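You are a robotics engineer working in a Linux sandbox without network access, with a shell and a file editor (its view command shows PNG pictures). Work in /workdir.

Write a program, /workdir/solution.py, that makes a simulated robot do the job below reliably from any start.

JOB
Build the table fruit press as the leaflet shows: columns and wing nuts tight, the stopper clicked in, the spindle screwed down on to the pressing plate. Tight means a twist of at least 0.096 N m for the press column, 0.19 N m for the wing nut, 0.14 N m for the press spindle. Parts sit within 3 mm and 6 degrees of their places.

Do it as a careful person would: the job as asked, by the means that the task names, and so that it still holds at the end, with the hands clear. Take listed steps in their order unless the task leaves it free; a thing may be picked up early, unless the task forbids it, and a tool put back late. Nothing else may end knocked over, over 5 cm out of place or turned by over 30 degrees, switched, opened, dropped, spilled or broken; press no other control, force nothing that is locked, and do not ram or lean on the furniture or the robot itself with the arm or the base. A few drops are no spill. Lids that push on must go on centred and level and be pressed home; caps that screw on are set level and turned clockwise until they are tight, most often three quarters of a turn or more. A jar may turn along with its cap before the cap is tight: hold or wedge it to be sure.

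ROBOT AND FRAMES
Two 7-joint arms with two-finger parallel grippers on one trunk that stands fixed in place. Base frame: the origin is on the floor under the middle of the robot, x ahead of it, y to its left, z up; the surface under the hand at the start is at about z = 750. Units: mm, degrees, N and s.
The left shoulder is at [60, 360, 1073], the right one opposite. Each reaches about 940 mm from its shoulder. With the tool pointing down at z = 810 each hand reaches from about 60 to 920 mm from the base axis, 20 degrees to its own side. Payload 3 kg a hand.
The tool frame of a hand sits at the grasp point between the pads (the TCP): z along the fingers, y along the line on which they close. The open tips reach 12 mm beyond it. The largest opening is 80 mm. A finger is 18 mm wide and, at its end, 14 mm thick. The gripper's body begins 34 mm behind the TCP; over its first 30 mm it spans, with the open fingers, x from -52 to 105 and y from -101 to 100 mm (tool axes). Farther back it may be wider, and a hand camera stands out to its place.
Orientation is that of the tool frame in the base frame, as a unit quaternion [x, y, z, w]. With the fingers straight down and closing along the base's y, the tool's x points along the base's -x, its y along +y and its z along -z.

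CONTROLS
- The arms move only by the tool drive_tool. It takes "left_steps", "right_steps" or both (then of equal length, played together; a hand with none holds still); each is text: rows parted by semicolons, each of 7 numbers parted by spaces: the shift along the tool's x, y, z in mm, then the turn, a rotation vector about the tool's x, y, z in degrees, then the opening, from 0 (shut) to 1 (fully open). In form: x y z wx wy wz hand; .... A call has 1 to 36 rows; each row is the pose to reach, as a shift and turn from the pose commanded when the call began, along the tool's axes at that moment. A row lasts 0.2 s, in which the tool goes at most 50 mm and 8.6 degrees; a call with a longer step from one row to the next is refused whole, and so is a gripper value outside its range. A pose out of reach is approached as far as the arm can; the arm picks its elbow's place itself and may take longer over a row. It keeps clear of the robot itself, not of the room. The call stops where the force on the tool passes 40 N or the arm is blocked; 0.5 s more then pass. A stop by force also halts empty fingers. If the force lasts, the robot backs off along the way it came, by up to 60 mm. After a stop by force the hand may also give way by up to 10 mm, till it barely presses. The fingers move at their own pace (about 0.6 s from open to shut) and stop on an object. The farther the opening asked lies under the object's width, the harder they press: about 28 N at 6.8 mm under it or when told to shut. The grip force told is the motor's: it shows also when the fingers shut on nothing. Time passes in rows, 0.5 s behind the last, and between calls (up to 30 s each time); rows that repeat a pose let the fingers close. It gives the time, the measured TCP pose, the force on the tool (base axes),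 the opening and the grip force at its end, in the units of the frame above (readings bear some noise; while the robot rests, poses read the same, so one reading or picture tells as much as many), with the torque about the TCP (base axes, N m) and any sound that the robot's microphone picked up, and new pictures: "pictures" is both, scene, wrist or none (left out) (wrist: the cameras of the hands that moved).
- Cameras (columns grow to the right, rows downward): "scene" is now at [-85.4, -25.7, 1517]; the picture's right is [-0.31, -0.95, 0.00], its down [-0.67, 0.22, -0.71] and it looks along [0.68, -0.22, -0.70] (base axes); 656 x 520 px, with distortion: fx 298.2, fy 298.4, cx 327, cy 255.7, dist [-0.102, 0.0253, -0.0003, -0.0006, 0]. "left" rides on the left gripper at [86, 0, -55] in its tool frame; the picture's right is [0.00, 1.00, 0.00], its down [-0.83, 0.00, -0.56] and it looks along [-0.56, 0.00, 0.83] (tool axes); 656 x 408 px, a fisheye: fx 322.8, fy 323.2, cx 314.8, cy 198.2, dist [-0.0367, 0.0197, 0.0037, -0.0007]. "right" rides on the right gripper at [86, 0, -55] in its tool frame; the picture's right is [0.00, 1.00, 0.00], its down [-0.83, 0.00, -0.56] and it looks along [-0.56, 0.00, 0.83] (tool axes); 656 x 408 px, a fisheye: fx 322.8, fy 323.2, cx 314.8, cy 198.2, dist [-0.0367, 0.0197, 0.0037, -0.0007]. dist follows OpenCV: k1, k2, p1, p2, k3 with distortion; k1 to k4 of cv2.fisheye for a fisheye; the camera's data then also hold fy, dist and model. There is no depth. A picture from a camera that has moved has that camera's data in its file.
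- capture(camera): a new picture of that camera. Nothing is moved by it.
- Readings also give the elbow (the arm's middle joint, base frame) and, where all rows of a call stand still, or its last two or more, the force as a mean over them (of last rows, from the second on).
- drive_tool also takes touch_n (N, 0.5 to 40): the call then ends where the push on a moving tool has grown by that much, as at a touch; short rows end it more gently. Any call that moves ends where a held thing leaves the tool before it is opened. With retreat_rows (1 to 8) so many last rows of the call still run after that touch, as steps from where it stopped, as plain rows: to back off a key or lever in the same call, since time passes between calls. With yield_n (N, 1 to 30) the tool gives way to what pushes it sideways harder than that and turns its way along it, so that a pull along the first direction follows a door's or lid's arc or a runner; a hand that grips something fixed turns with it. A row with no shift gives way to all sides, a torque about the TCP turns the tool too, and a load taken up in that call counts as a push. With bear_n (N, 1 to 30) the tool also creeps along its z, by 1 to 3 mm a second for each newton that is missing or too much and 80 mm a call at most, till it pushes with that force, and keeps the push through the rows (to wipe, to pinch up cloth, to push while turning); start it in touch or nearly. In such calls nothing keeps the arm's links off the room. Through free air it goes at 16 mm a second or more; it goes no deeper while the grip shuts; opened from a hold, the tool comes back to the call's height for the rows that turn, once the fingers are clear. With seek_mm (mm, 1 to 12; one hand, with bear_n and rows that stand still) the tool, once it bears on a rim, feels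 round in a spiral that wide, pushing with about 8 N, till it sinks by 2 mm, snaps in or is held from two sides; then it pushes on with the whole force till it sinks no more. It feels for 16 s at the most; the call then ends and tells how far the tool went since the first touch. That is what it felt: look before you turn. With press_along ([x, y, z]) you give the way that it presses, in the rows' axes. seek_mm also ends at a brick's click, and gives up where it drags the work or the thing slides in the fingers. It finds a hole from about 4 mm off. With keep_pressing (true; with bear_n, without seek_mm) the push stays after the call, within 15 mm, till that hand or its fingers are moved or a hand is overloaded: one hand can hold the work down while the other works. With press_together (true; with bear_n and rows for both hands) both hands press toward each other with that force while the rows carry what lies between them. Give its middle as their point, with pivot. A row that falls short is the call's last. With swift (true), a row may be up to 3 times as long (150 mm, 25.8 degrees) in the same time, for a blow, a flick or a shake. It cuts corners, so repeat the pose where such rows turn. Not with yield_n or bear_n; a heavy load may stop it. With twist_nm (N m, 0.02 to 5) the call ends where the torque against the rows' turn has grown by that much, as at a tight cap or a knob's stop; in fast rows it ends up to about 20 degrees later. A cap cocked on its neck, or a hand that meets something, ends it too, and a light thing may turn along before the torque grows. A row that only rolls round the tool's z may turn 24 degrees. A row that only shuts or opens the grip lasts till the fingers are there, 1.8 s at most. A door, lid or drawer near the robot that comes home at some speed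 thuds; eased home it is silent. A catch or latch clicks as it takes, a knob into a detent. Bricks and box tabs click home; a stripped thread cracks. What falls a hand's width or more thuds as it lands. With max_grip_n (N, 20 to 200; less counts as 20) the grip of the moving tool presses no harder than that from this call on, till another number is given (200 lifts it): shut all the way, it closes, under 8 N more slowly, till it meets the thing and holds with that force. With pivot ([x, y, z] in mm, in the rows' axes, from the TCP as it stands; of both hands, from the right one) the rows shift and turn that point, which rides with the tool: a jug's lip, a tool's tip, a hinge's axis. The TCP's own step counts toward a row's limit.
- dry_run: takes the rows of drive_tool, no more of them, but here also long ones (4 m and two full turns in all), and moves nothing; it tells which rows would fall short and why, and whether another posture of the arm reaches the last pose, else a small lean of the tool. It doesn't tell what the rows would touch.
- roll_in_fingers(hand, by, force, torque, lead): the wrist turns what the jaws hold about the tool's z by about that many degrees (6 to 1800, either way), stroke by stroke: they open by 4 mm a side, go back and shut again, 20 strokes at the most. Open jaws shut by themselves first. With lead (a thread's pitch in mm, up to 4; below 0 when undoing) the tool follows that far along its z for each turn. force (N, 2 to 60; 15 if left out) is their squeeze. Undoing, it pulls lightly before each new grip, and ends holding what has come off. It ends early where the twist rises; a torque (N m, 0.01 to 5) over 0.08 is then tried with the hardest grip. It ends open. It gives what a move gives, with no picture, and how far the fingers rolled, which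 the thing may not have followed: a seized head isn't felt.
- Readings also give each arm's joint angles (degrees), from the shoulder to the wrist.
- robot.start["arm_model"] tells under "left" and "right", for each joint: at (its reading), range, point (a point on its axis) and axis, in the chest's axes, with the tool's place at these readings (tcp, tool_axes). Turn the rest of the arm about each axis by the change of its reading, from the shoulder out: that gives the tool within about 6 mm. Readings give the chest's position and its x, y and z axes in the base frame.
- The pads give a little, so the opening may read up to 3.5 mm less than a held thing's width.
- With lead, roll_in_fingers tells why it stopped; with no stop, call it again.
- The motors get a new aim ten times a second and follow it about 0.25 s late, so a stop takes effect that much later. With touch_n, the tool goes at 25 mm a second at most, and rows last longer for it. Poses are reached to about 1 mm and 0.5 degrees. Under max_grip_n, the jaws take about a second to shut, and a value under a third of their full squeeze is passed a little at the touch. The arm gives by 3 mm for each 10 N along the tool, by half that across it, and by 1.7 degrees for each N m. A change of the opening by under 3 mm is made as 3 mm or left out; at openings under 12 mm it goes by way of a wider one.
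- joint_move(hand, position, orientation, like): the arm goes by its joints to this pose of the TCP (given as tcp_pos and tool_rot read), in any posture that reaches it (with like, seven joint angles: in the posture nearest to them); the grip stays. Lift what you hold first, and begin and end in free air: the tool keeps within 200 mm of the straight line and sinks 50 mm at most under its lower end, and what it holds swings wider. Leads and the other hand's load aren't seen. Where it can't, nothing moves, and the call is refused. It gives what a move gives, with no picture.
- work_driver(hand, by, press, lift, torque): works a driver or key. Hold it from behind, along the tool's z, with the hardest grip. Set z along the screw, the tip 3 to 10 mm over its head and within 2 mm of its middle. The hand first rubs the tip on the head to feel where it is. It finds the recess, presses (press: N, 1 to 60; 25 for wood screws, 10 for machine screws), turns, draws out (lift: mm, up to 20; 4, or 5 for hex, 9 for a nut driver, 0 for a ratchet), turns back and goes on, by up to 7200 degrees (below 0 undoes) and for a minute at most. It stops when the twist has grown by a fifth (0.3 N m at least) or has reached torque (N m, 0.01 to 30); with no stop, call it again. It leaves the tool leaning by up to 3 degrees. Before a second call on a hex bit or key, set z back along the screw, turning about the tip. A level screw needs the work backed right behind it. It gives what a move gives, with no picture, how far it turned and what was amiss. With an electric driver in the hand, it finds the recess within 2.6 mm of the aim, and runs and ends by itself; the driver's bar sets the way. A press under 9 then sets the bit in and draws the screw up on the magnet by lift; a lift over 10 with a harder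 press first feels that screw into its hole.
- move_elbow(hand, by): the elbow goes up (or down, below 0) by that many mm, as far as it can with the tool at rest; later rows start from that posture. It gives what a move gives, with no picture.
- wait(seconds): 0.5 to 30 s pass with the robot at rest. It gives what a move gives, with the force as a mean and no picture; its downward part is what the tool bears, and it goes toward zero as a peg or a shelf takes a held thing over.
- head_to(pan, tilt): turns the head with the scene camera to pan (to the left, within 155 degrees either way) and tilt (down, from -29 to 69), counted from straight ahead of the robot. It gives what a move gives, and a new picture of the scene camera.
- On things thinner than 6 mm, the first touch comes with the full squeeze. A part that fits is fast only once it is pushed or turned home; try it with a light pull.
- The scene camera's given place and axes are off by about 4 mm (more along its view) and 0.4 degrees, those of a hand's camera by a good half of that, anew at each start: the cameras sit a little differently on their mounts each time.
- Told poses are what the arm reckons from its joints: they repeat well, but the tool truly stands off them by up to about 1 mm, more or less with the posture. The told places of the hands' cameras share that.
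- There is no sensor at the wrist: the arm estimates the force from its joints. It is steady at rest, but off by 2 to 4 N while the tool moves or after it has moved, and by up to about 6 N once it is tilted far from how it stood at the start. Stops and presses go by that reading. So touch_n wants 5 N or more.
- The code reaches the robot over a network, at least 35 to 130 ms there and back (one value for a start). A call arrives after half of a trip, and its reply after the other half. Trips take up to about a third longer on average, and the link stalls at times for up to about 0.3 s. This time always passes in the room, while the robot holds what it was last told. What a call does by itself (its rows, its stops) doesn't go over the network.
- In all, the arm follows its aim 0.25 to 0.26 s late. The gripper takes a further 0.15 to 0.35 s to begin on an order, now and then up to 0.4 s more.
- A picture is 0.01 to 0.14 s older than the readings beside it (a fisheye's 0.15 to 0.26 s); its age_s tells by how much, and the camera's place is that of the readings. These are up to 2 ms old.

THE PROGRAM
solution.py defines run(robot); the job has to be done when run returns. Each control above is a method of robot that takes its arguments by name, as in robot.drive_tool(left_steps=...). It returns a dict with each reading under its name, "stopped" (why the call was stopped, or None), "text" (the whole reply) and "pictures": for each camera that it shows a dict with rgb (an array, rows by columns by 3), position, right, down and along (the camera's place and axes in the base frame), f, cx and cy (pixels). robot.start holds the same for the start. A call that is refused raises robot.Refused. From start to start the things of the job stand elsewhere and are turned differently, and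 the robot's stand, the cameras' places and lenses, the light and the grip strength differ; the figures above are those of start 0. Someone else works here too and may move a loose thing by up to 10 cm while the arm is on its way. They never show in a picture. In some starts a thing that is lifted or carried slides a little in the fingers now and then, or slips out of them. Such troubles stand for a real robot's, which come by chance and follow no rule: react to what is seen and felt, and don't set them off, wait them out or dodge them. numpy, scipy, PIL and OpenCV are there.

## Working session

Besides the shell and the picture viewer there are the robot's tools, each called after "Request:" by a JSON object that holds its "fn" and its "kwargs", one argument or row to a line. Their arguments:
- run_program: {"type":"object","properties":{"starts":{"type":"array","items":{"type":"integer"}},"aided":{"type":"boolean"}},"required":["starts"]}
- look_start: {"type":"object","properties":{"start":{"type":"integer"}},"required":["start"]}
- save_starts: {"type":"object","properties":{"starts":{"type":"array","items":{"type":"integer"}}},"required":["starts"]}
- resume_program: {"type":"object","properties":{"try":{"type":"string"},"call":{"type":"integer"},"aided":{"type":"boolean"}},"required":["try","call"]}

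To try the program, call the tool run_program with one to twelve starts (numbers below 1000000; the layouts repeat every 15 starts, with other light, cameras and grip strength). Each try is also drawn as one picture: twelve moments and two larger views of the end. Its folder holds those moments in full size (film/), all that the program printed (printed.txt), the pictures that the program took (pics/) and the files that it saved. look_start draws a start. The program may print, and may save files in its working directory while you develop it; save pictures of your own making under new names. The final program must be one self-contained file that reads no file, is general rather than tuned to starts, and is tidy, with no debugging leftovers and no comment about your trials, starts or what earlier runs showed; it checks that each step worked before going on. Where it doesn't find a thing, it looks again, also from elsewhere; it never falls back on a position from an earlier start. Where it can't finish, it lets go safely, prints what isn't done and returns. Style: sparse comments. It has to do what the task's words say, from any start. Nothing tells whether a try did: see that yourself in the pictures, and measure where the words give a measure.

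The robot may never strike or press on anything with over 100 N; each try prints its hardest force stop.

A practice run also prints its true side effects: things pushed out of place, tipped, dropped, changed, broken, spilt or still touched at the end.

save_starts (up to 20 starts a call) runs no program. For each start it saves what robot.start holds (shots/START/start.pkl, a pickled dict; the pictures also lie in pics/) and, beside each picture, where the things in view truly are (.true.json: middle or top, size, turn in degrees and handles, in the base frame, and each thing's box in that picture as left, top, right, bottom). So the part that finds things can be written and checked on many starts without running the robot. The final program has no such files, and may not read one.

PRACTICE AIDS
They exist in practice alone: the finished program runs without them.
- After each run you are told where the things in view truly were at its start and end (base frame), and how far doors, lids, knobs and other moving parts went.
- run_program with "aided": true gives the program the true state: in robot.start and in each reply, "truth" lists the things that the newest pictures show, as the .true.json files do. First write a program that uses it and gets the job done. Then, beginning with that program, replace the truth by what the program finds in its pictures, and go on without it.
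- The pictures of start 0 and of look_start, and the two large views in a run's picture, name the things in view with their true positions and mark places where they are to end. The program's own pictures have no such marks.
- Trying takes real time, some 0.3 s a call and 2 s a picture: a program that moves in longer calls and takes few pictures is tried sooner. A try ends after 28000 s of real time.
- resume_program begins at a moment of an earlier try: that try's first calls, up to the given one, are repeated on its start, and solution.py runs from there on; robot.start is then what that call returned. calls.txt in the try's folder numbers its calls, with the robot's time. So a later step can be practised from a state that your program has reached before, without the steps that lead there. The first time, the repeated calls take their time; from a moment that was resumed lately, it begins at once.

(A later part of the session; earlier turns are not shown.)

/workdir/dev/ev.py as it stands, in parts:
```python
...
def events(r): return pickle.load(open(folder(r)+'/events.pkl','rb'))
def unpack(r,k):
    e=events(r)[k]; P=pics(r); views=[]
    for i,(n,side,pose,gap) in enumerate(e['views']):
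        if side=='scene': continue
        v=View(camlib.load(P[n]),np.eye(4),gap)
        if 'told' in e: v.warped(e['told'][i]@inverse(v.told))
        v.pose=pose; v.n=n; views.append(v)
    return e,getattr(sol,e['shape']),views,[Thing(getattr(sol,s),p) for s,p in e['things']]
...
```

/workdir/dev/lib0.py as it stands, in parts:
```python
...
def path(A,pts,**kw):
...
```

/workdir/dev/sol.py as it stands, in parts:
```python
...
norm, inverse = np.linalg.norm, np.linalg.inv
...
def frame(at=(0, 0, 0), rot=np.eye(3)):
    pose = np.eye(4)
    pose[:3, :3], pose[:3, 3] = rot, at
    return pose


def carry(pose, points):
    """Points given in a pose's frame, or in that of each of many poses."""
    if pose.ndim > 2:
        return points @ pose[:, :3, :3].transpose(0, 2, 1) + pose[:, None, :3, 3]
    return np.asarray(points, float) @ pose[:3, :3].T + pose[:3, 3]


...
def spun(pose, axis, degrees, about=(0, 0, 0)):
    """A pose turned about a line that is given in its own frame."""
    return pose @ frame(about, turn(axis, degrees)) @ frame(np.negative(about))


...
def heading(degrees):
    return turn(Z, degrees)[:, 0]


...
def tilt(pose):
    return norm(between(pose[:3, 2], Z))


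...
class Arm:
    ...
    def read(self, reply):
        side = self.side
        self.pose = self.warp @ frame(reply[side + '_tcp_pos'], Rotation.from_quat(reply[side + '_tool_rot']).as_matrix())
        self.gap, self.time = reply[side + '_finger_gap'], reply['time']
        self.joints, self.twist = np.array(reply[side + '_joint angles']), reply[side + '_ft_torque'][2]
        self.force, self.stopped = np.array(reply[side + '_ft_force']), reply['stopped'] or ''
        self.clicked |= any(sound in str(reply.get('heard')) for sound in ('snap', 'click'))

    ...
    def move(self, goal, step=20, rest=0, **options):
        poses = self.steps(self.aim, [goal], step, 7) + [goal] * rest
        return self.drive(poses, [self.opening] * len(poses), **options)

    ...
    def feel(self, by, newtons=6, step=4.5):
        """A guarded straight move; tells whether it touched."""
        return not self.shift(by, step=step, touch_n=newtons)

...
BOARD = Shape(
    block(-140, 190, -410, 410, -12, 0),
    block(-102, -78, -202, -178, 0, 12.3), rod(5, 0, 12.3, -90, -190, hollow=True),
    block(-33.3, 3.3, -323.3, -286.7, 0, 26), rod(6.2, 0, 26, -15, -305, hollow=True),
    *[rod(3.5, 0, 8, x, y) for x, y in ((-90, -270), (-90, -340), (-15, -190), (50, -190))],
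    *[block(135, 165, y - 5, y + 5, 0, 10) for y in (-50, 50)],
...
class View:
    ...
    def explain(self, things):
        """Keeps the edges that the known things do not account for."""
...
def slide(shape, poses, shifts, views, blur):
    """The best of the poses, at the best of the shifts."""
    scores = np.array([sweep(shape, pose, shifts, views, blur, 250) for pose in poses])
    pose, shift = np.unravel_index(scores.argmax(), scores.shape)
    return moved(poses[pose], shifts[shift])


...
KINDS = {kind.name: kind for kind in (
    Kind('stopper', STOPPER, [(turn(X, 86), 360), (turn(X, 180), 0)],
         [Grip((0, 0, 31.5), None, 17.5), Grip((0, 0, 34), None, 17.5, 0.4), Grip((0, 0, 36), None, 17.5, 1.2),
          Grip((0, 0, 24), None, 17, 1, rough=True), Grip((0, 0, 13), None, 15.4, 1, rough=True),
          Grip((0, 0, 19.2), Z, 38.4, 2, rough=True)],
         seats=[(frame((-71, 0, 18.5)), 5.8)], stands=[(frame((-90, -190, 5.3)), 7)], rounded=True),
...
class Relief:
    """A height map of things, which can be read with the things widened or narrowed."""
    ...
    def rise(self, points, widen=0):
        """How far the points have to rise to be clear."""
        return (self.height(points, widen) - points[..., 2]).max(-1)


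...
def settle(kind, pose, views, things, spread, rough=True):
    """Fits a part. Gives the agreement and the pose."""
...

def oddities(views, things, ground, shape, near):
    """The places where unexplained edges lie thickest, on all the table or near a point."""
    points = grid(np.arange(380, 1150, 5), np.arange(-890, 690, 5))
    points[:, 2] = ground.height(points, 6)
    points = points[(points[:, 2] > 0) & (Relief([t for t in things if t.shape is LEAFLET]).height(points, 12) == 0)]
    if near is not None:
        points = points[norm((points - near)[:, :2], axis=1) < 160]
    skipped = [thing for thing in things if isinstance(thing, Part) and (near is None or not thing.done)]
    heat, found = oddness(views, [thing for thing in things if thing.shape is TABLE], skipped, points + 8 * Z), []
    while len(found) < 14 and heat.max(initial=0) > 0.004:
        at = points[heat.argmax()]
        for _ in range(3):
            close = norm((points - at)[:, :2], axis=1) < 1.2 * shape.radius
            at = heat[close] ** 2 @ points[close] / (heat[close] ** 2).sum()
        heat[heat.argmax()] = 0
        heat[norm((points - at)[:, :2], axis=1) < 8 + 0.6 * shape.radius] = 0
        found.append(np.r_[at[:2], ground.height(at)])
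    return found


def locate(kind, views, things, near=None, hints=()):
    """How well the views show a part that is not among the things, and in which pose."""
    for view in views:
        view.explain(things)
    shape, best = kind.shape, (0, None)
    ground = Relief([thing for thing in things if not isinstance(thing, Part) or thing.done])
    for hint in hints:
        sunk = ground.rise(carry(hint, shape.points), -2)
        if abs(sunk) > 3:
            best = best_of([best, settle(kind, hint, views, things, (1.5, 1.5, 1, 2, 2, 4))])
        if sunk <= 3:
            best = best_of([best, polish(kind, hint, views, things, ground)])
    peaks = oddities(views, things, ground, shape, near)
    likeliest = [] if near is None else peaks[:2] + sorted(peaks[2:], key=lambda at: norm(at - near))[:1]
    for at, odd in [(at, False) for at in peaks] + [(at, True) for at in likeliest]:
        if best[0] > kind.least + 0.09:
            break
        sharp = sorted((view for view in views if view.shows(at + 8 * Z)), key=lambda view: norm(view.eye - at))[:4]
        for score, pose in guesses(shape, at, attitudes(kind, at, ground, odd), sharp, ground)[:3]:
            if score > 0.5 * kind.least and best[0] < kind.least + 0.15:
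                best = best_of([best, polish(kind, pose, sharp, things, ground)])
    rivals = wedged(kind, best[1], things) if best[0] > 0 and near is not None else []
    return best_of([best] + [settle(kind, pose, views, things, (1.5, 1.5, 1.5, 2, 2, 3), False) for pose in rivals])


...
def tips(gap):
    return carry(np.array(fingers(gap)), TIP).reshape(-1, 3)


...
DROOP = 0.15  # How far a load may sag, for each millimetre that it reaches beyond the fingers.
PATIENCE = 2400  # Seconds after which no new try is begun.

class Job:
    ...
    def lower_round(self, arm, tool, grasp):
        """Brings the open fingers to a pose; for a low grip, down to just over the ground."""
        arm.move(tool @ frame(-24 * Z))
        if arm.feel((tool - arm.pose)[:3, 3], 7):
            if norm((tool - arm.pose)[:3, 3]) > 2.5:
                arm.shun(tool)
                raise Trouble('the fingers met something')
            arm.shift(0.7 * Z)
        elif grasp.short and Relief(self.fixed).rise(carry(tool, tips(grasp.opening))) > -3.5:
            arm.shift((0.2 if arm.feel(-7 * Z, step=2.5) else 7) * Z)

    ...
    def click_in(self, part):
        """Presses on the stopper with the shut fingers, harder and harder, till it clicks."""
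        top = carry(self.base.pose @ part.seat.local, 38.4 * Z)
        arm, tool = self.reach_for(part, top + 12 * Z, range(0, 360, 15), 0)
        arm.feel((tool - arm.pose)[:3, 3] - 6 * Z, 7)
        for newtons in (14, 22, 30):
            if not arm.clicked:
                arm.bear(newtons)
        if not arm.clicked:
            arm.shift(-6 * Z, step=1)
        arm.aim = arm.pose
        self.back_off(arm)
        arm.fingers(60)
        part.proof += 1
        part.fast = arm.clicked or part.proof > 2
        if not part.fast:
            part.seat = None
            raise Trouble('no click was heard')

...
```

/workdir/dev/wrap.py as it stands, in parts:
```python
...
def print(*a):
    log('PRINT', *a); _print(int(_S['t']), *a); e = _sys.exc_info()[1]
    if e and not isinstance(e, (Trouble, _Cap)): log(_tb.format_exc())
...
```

View /tmp/ev.png

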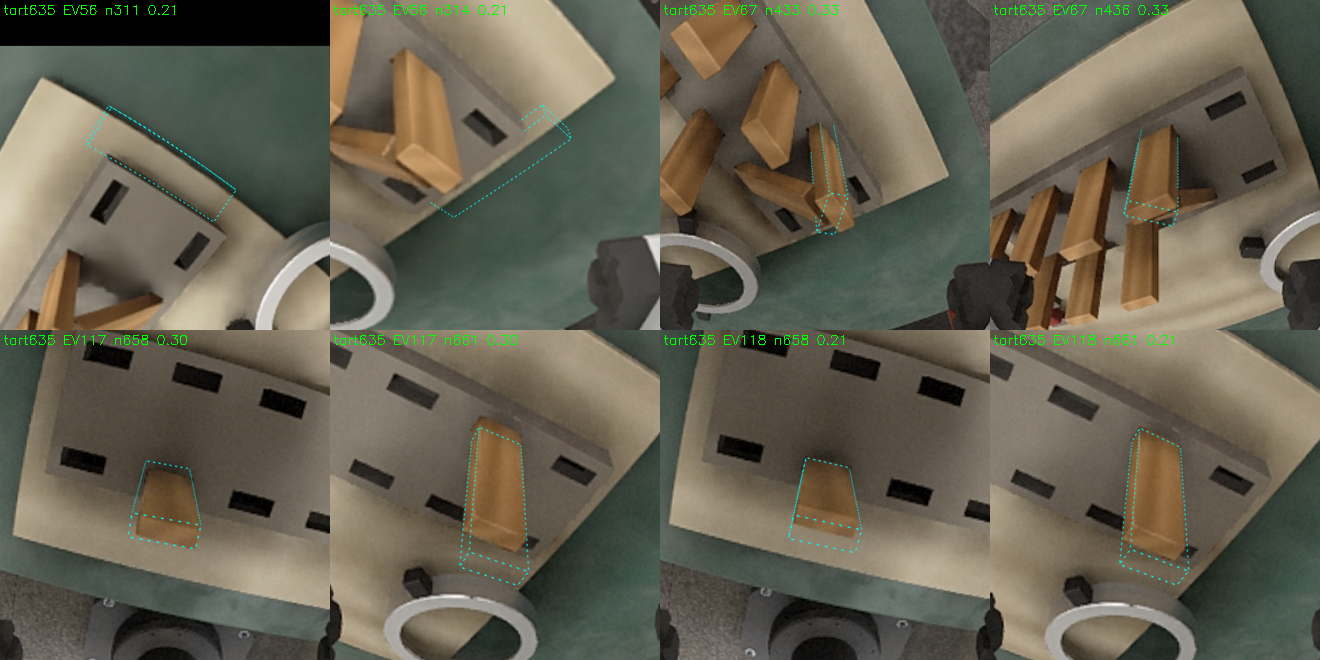

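```bash
cd /workdir && python3 - <<'EOF'
def sub(p,old,new):
    s=open(p).read(); assert s.count(old)==1,(p,old,s.count(old)); open(p,'w').write(s.replace(old,new))
W='src/35_world.py'; J='src/50_job.py'
sub(W,'''def oddities(views, things, ground, shape, near):''','''def standing(kind, near, views, things):
    """For each stand that would hold a part near a point, the likeliest way in which it leans there."""
    holes = [(thing.pose @ local, depth) for thing in things if thing.shape is BOARD for local, depth in kind.stands]
    return [slide(kind.shape, [spun(hole, heading(a), lean, depth / 2 * Z) for a in range(0, 360, 45) for lean in (0, 2.5, 5)],
                  np.zeros((1, 3)), views, 1)
            for hole, depth in holes if norm(carry(hole, kind.shape.middle) - near) < 25]


def oddities(views, things, ground, shape, near):''')
sub(W,'''    for hint in hints:
        sunk''','''    for hint in hints if near is None else [*hints, *standing(kind, near, views, things)]:
        sunk''')
sub(J,'for newtons in (14, 22, 30):','for newtons in range(14, 31, 4):')
sub(J,'PATIENCE = 2400','PATIENCE = 3600')
EOF
sh build.sh; awk 'length>130' dev/sol.py | wc -l
cat > dev/t69.py <<'EOF'
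import sys,time
sys.path.insert(0,'/workdir/dev')
from ev import *
def go(run,k,near,hints=()):
    e,shape,views,things=unpack(run,k); kind=next(x for x in KINDS.values() if x.shape is shape); t=time.process_time()
    s,p=locate(kind,views,things,np.array(near,float),hints)
    print(k,'was %.2f'%e['score'],e['p1'][:3,3],'now %.2f'%s,p[:3,3],'tilt %.1f'%tilt(p),'cpu %.1f'%(time.process_time()-t))
for k in (56,57,62,67,68,117,118,122,123): go('041_start635',k,(652,166,808))
go('041_start635',117,(652,166,821)); go('041_start635',117,(647,166,808))
for k in (52,53,54,55,69): go('041_start635',k,(700,166,808)); go('041_start635',k,(681,166,810))
EOF
python3 dev/t69.py
```

```text
0
56 was 0.21 [626.87 242.64 769.28] now 0.55 [652.16 165.28 766.22] tilt 4.9 cpu 0.2
57 was 0.16 [632.84 242.29 765.6 ] now 0.53 [652.37 165.23 766.44] tilt 5.2 cpu 0.4
62 was 0.20 [617.03 242.22 765.6 ] now 0.57 [652.04 165.84 765.7 ] tilt 4.8 cpu 0.2
67 was 0.33 [653.24 165.44 767.47] now 0.50 [653.09 165.49 766.49] tilt 5.3 cpu 0.2
68 was 0.49 [652.98 165.72 766.3 ] now 0.49 [652.9  165.7  766.14] tilt 5.1 cpu 0.4
117 was 0.30 [657.07 168.14 778.8 ] now 0.42 [654.42 165.96 765.88] tilt 1.5 cpu 15.2
118 was 0.21 [652.37 165.83 778.8 ] now 0.42 [652.4  165.73 765.65] tilt 0.1 cpu 23.5
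122 was 0.23 [651.88 165.8  778.8 ] now 0.41 [651.77 165.51 766.93] tilt 0.2 cpu 15.8
123 was 0.26 [651.91 165.86 778.8 ] now 0.44 [651.98 165.85 766.88] tilt 0.1 cpu 0.4
117 was 0.30 [657.07 168.14 778.8 ] now 0.42 [654.42 165.96 765.88] tilt 1.5 cpu 15.2
117 was 0.30 [657.07 168.14 778.8 ] now 0.42 [654.42 165.96 765.88] tilt 1.5 cpu 15.0
52 was 0.49 [651.64 166.29 844.76] now 0.27 [656.79 173.14 855.33] tilt 147.5 cpu 15.3
52 was 0.49 [651.64 166.29 844.76] now 0.27 [656.79 173.14 855.33] tilt 147.5 cpu 15.5
53 was 0.44 [651.31 166.13 844.98] now 0.38 [703.05 166.23 785.99] tilt 42.6 cpu 25.1
53 was 0.44 [651.31 166.13 844.98] now 0.38 [703.05 166.23 785.99] tilt 42.6 cpu 24.9
54 was 0.41 [710.39 166.24 778.76] now 0.37 [647.6  165.73 847.05] tilt 137.8 cpu 18.0
54 was 0.41 [710.39 166.24 778.76] now 0.37 [647.6  165.73 847.05] tilt 137.8 cpu 19.0
55 was 0.40 [709.41 166.14 778.4 ] now 0.34 [647.61 166.34 847.05] tilt 137.9 cpu 16.7
55 was 0.40 [709.41 166.14 778.4 ] now 0.34 [647.61 166.34 847.05] tilt 137.9 cpu 16.8
69 was 0.51 [710.62 165.58 778.17] now 0.38 [653.47 166.03 841.62] tilt 134.6 cpu 15.3
69 was 0.51 [710.62 165.58 778.17] now 0.27 [656.44 167.88 852.85] tilt 145.9 cpu 15.4
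```

```bash
cd /workdir && cat > dev/t70.py <<'EOF'
"""Score of the new candidate in past searches that had a stand nearby."""
import sys
sys.path.insert(0,'/workdir/dev')
from ev import *
n=0
for d in sorted(glob.glob('/workdir/runs/03[0-5]_*')+glob.glob('/workdir/runs/041_*')):
    r=os.path.basename(d)
    if not os.path.exists(d+'/events.pkl'): continue
    try: evs=events(r)
    except Exception: continue
    for k,e in enumerate(evs):
        if e['tag']!='close_in' or e['p1'] is None: continue
        shape=getattr(sol,e['shape']); kind=next(x for x in KINDS.values() if x.shape is shape); near=carry(e['p1'],shape.middle)
        boards=[p for s,p in e['things'] if s=='BOARD']
        if not any(norm(carry(b@l,shape.middle)-near)<40 for b in boards for l,_ in kind.stands): continue
        e,shape,views,things=unpack(r,k)
        for v in views: v.explain(things)
        for b in boards:
            for l,_ in kind.stands:
                m=carry(b@l,shape.middle)
                if norm(m-near)<40:
                    for h in standing(kind,m,views,things):
                        s,p=settle(kind,h,views,things,(1.5,1.5,1,2,2,4)); n+=1
                        print(r,k,e['shape'],'found %.2f tilt %3.0f'%(e['score'],tilt(e['p1'])),'| standing %.2f tilt %.0f apart %.0f'%(s,tilt(p),norm(carry(p,shape.middle)-near)),'WINS' if s>e['score'] else '')
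EOF
timeout 560 python3 dev/t70.py | cut -c1-120 | head -120
```

```text
030_start400 73 SLAT found 0.50 tilt   0 | standing 0.50 tilt 0 apart 0 WINS
030_start400 126 SPINDLE found 0.48 tilt   2 | standing 0.48 tilt 2 apart 0 
030_start403 64 SLAT found 0.49 tilt   1 | standing 0.49 tilt 1 apart 0 WINS
030_start405 100 COLUMN found 0.07 tilt 145 | standing 0.00 tilt 6 apart 26 
030_start405 129 COLUMN found 0.07 tilt 143 | standing 0.01 tilt 5 apart 29 
030_start406 123 SPINDLE found 0.56 tilt   1 | standing 0.56 tilt 0 apart 0 WINS
030_start408 37 SLAT found 0.47 tilt   1 | standing 0.47 tilt 1 apart 0 WINS
030_start408 38 SLAT found 0.53 tilt   1 | standing 0.53 tilt 1 apart 0 
030_start408 111 SLAT found 0.32 tilt  90 | standing 0.02 tilt 6 apart 35 
030_start408 111 SLAT found 0.32 tilt  90 | standing 0.01 tilt 6 apart 27 
030_start408 112 SLAT found 0.37 tilt  90 | standing 0.04 tilt 3 apart 33 
030_start408 112 SLAT found 0.37 tilt  90 | standing 0.01 tilt 7 apart 25 
033_start405 126 SPINDLE found 0.49 tilt   1 | standing 0.49 tilt 1 apart 0 
033_start405 128 SPINDLE found 0.30 tilt  28 | standing 0.06 tilt 2 apart 23 
033_start405 129 SPINDLE found 0.33 tilt  27 | standing 0.08 tilt 6 apart 25 
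033_start405 131 SPINDLE found 0.39 tilt  23 | standing 0.06 tilt 7 apart 25 
033_start405 133 SPINDLE found 0.38 tilt  28 | standing 0.17 tilt 5 apart 23 
033_start405 135 SPINDLE found 0.37 tilt  22 | standing 0.05 tilt 3 apart 25 
033_start405 137 SPINDLE found 0.39 tilt  30 | standing 0.09 tilt 6 apart 23 
033_start405 139 SPINDLE found 0.31 tilt  29 | standing 0.07 tilt 2 apart 23 
033_start405 140 SPINDLE found 0.35 tilt  28 | standing 0.03 tilt 4 apart 21 
033_start405 142 SPINDLE found 0.39 tilt  20 | standing 0.04 tilt 6 apart 26 
033_start405 144 SPINDLE found 0.38 tilt  19 | standing 0.22 tilt 6 apart 23 
033_start405 146 SPINDLE found 0.40 tilt  29 | standing 0.09 tilt 4 apart 23 
033_start504 129 SPINDLE found 0.55 tilt   2 | standing 0.55 tilt 1 apart 0 WINS
033_start507 138 SPINDLE found 0.49 tilt   2 | standing 0.48 tilt 1 apart 1 
034_start405 0 SPINDLE found 0.48 tilt  16 | standing 0.22 tilt 6 apart 18 
035_start515 56 SLAT found 0.53 tilt   0 | standing 0.53 tilt 0 apart 0 WINS
035_start515 74 SLAT found 0.59 tilt   0 | standing 0.59 tilt 0 apart 0 
041_start635 52 SLAT found 0.49 tilt 138 | standing 0.00 tilt 5 apart 31 
041_start635 52 SLAT found 0.49 tilt 138 | standing 0.00 tilt 6 apart 32 
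041_start635 53 SLAT found 0.44 tilt 138 | standing 0.00 tilt 6 apart 31 
041_start635 53 SLAT found 0.44 tilt 138 | standing 0.03 tilt 3 apart 29 
041_start635 54 SLAT found 0.41 tilt  43 | standing 0.00 tilt 6 apart 32 
041_start635 54 SLAT found 0.41 tilt  43 | standing 0.15 tilt 5 apart 25 
041_start635 55 SLAT found 0.40 tilt  42 | standing 0.00 tilt 5 apart 32 
041_start635 55 SLAT found 0.40 tilt  42 | standing 0.12 tilt 4 apart 27 
041_start635 67 SLAT found 0.33 tilt   5 | standing 0.50 tilt 5 apart 1 WINS
041_start635 68 SLAT found 0.49 tilt   5 | standing 0.49 tilt 5 apart 0 
041_start635 69 SLAT found 0.51 tilt  43 | standing 0.00 tilt 4 apart 32 
041_start635 69 SLAT found 0.51 tilt  43 | standing 0.09 tilt 4 apart 25 
041_start635 117 SLAT found 0.30 tilt   0 | standing 0.42 tilt 2 apart 14 WINS
041_start635 118 SLAT found 0.21 tilt   0 | standing 0.42 tilt 0 apart 13 WINS
041_start635 122 SLAT found 0.23 tilt   0 | standing 0.41 tilt 0 apart 12 WINS
041_start635 123 SLAT found 0.26 tilt   0 | standing 0.44 tilt 0 apart 12 WINS
```

```bash
cd /workdir && python3 - <<'EOF'
def sub(p,old,new):
    s=open(p).read(); assert s.count(old)==1,(p,old,s.count(old)); open(p,'w').write(s.replace(old,new))
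J='src/50_job.py'
sub(J,'''        arm.move(tool @ frame(-24 * Z))
        if arm.feel((tool - arm.pose)[:3, 3], 7):
            if norm(''','''        low = grasp.short and Relief(self.fixed).rise(carry(tool, tips(grasp.opening))) > -3.5
        arm.move(tool @ frame(-24 * Z))
        if arm.feel((tool - arm.pose)[:3, 3], 7, 2.5 if low else 4.5):
            if norm(''')
sub(J,'''        elif grasp.short and Relief(self.fixed).rise(carry(tool, tips(grasp.opening))) > -3.5:
''','''        elif low:
''')
EOF
sh build.sh; awk 'length>130' dev/sol.py | wc -l; diff runs/040_start612/solution.py dev/sol.py
(for k in 5 10; do timeout 200 python3 dev/mock.py $k 2>&1 | tail -2 | cut -c1-200 | sed "s/^/$k: /"; done > /tmp/m_a.txt & for k in 7 13; do timeout 200 python3 dev/mock.py $k 2>&1 | tail -2 | cut -c1-200 | sed "s/^/$k: /"; done > /tmp/m_b.txt; wait); cat /tmp/m_a.txt /tmp/m_b.txt
```

```text
0
1046a1047,1054
> def standing(kind, near, views, things):
>     """For each stand that would hold a part near a point, the likeliest way in which it leans there."""
>     holes = [(thing.pose @ local, depth) for thing in things if thing.shape is BOARD for local, depth in kind.stands]
>     return [slide(kind.shape, [spun(hole, heading(a), lean, depth / 2 * Z) for a in range(0, 360, 45) for lean in (0, 2.5, 5)],
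>                   np.zeros((1, 3)), views, 1)
>             for hole, depth in holes if norm(carry(hole, kind.shape.middle) - near) < 25]
> 
> 
1073c1081
<     for hint in hints:
---
>     for hint in hints if near is None else [*hints, *standing(kind, near, views, things)]:
1427c1435
< PATIENCE = 2400  # Seconds after which no new try is begun.
---
> PATIENCE = 3600  # Seconds after which no new try is begun.
1708a1717
>         low = grasp.short and Relief(self.fixed).rise(carry(tool, tips(grasp.opening))) > -3.5
1710c1719
<         if arm.feel((tool - arm.pose)[:3, 3], 7):
---
>         if arm.feel((tool - arm.pose)[:3, 3], 7, 2.5 if low else 4.5):
1715c1724
<         elif grasp.short and Relief(self.fixed).rise(carry(tool, tips(grasp.opening))) > -3.5:
---
>         elif low:
1926c1935
<         for newtons in (14, 22, 30):
---
>         for newtons in range(14, 31, 4):
5: The press is built.
5: sim 879 calls 474 pics 121 cpu 60 MB 202
10: The press is built.
10: sim 800 calls 432 pics 108 cpu 38 MB 189
7: The press is built.
7: sim 869 calls 476 pics 121 cpu 81 MB 218
13: The press is built.
13: sim 812 calls 434 pics 108 cpu 47 MB 210
```

```bash
cd /workdir && cp dev/sol.py solution.py && rm -rf src_run042 && cp -r src src_run042 && python3 -c "import solution"
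```

```text
(no output)
```

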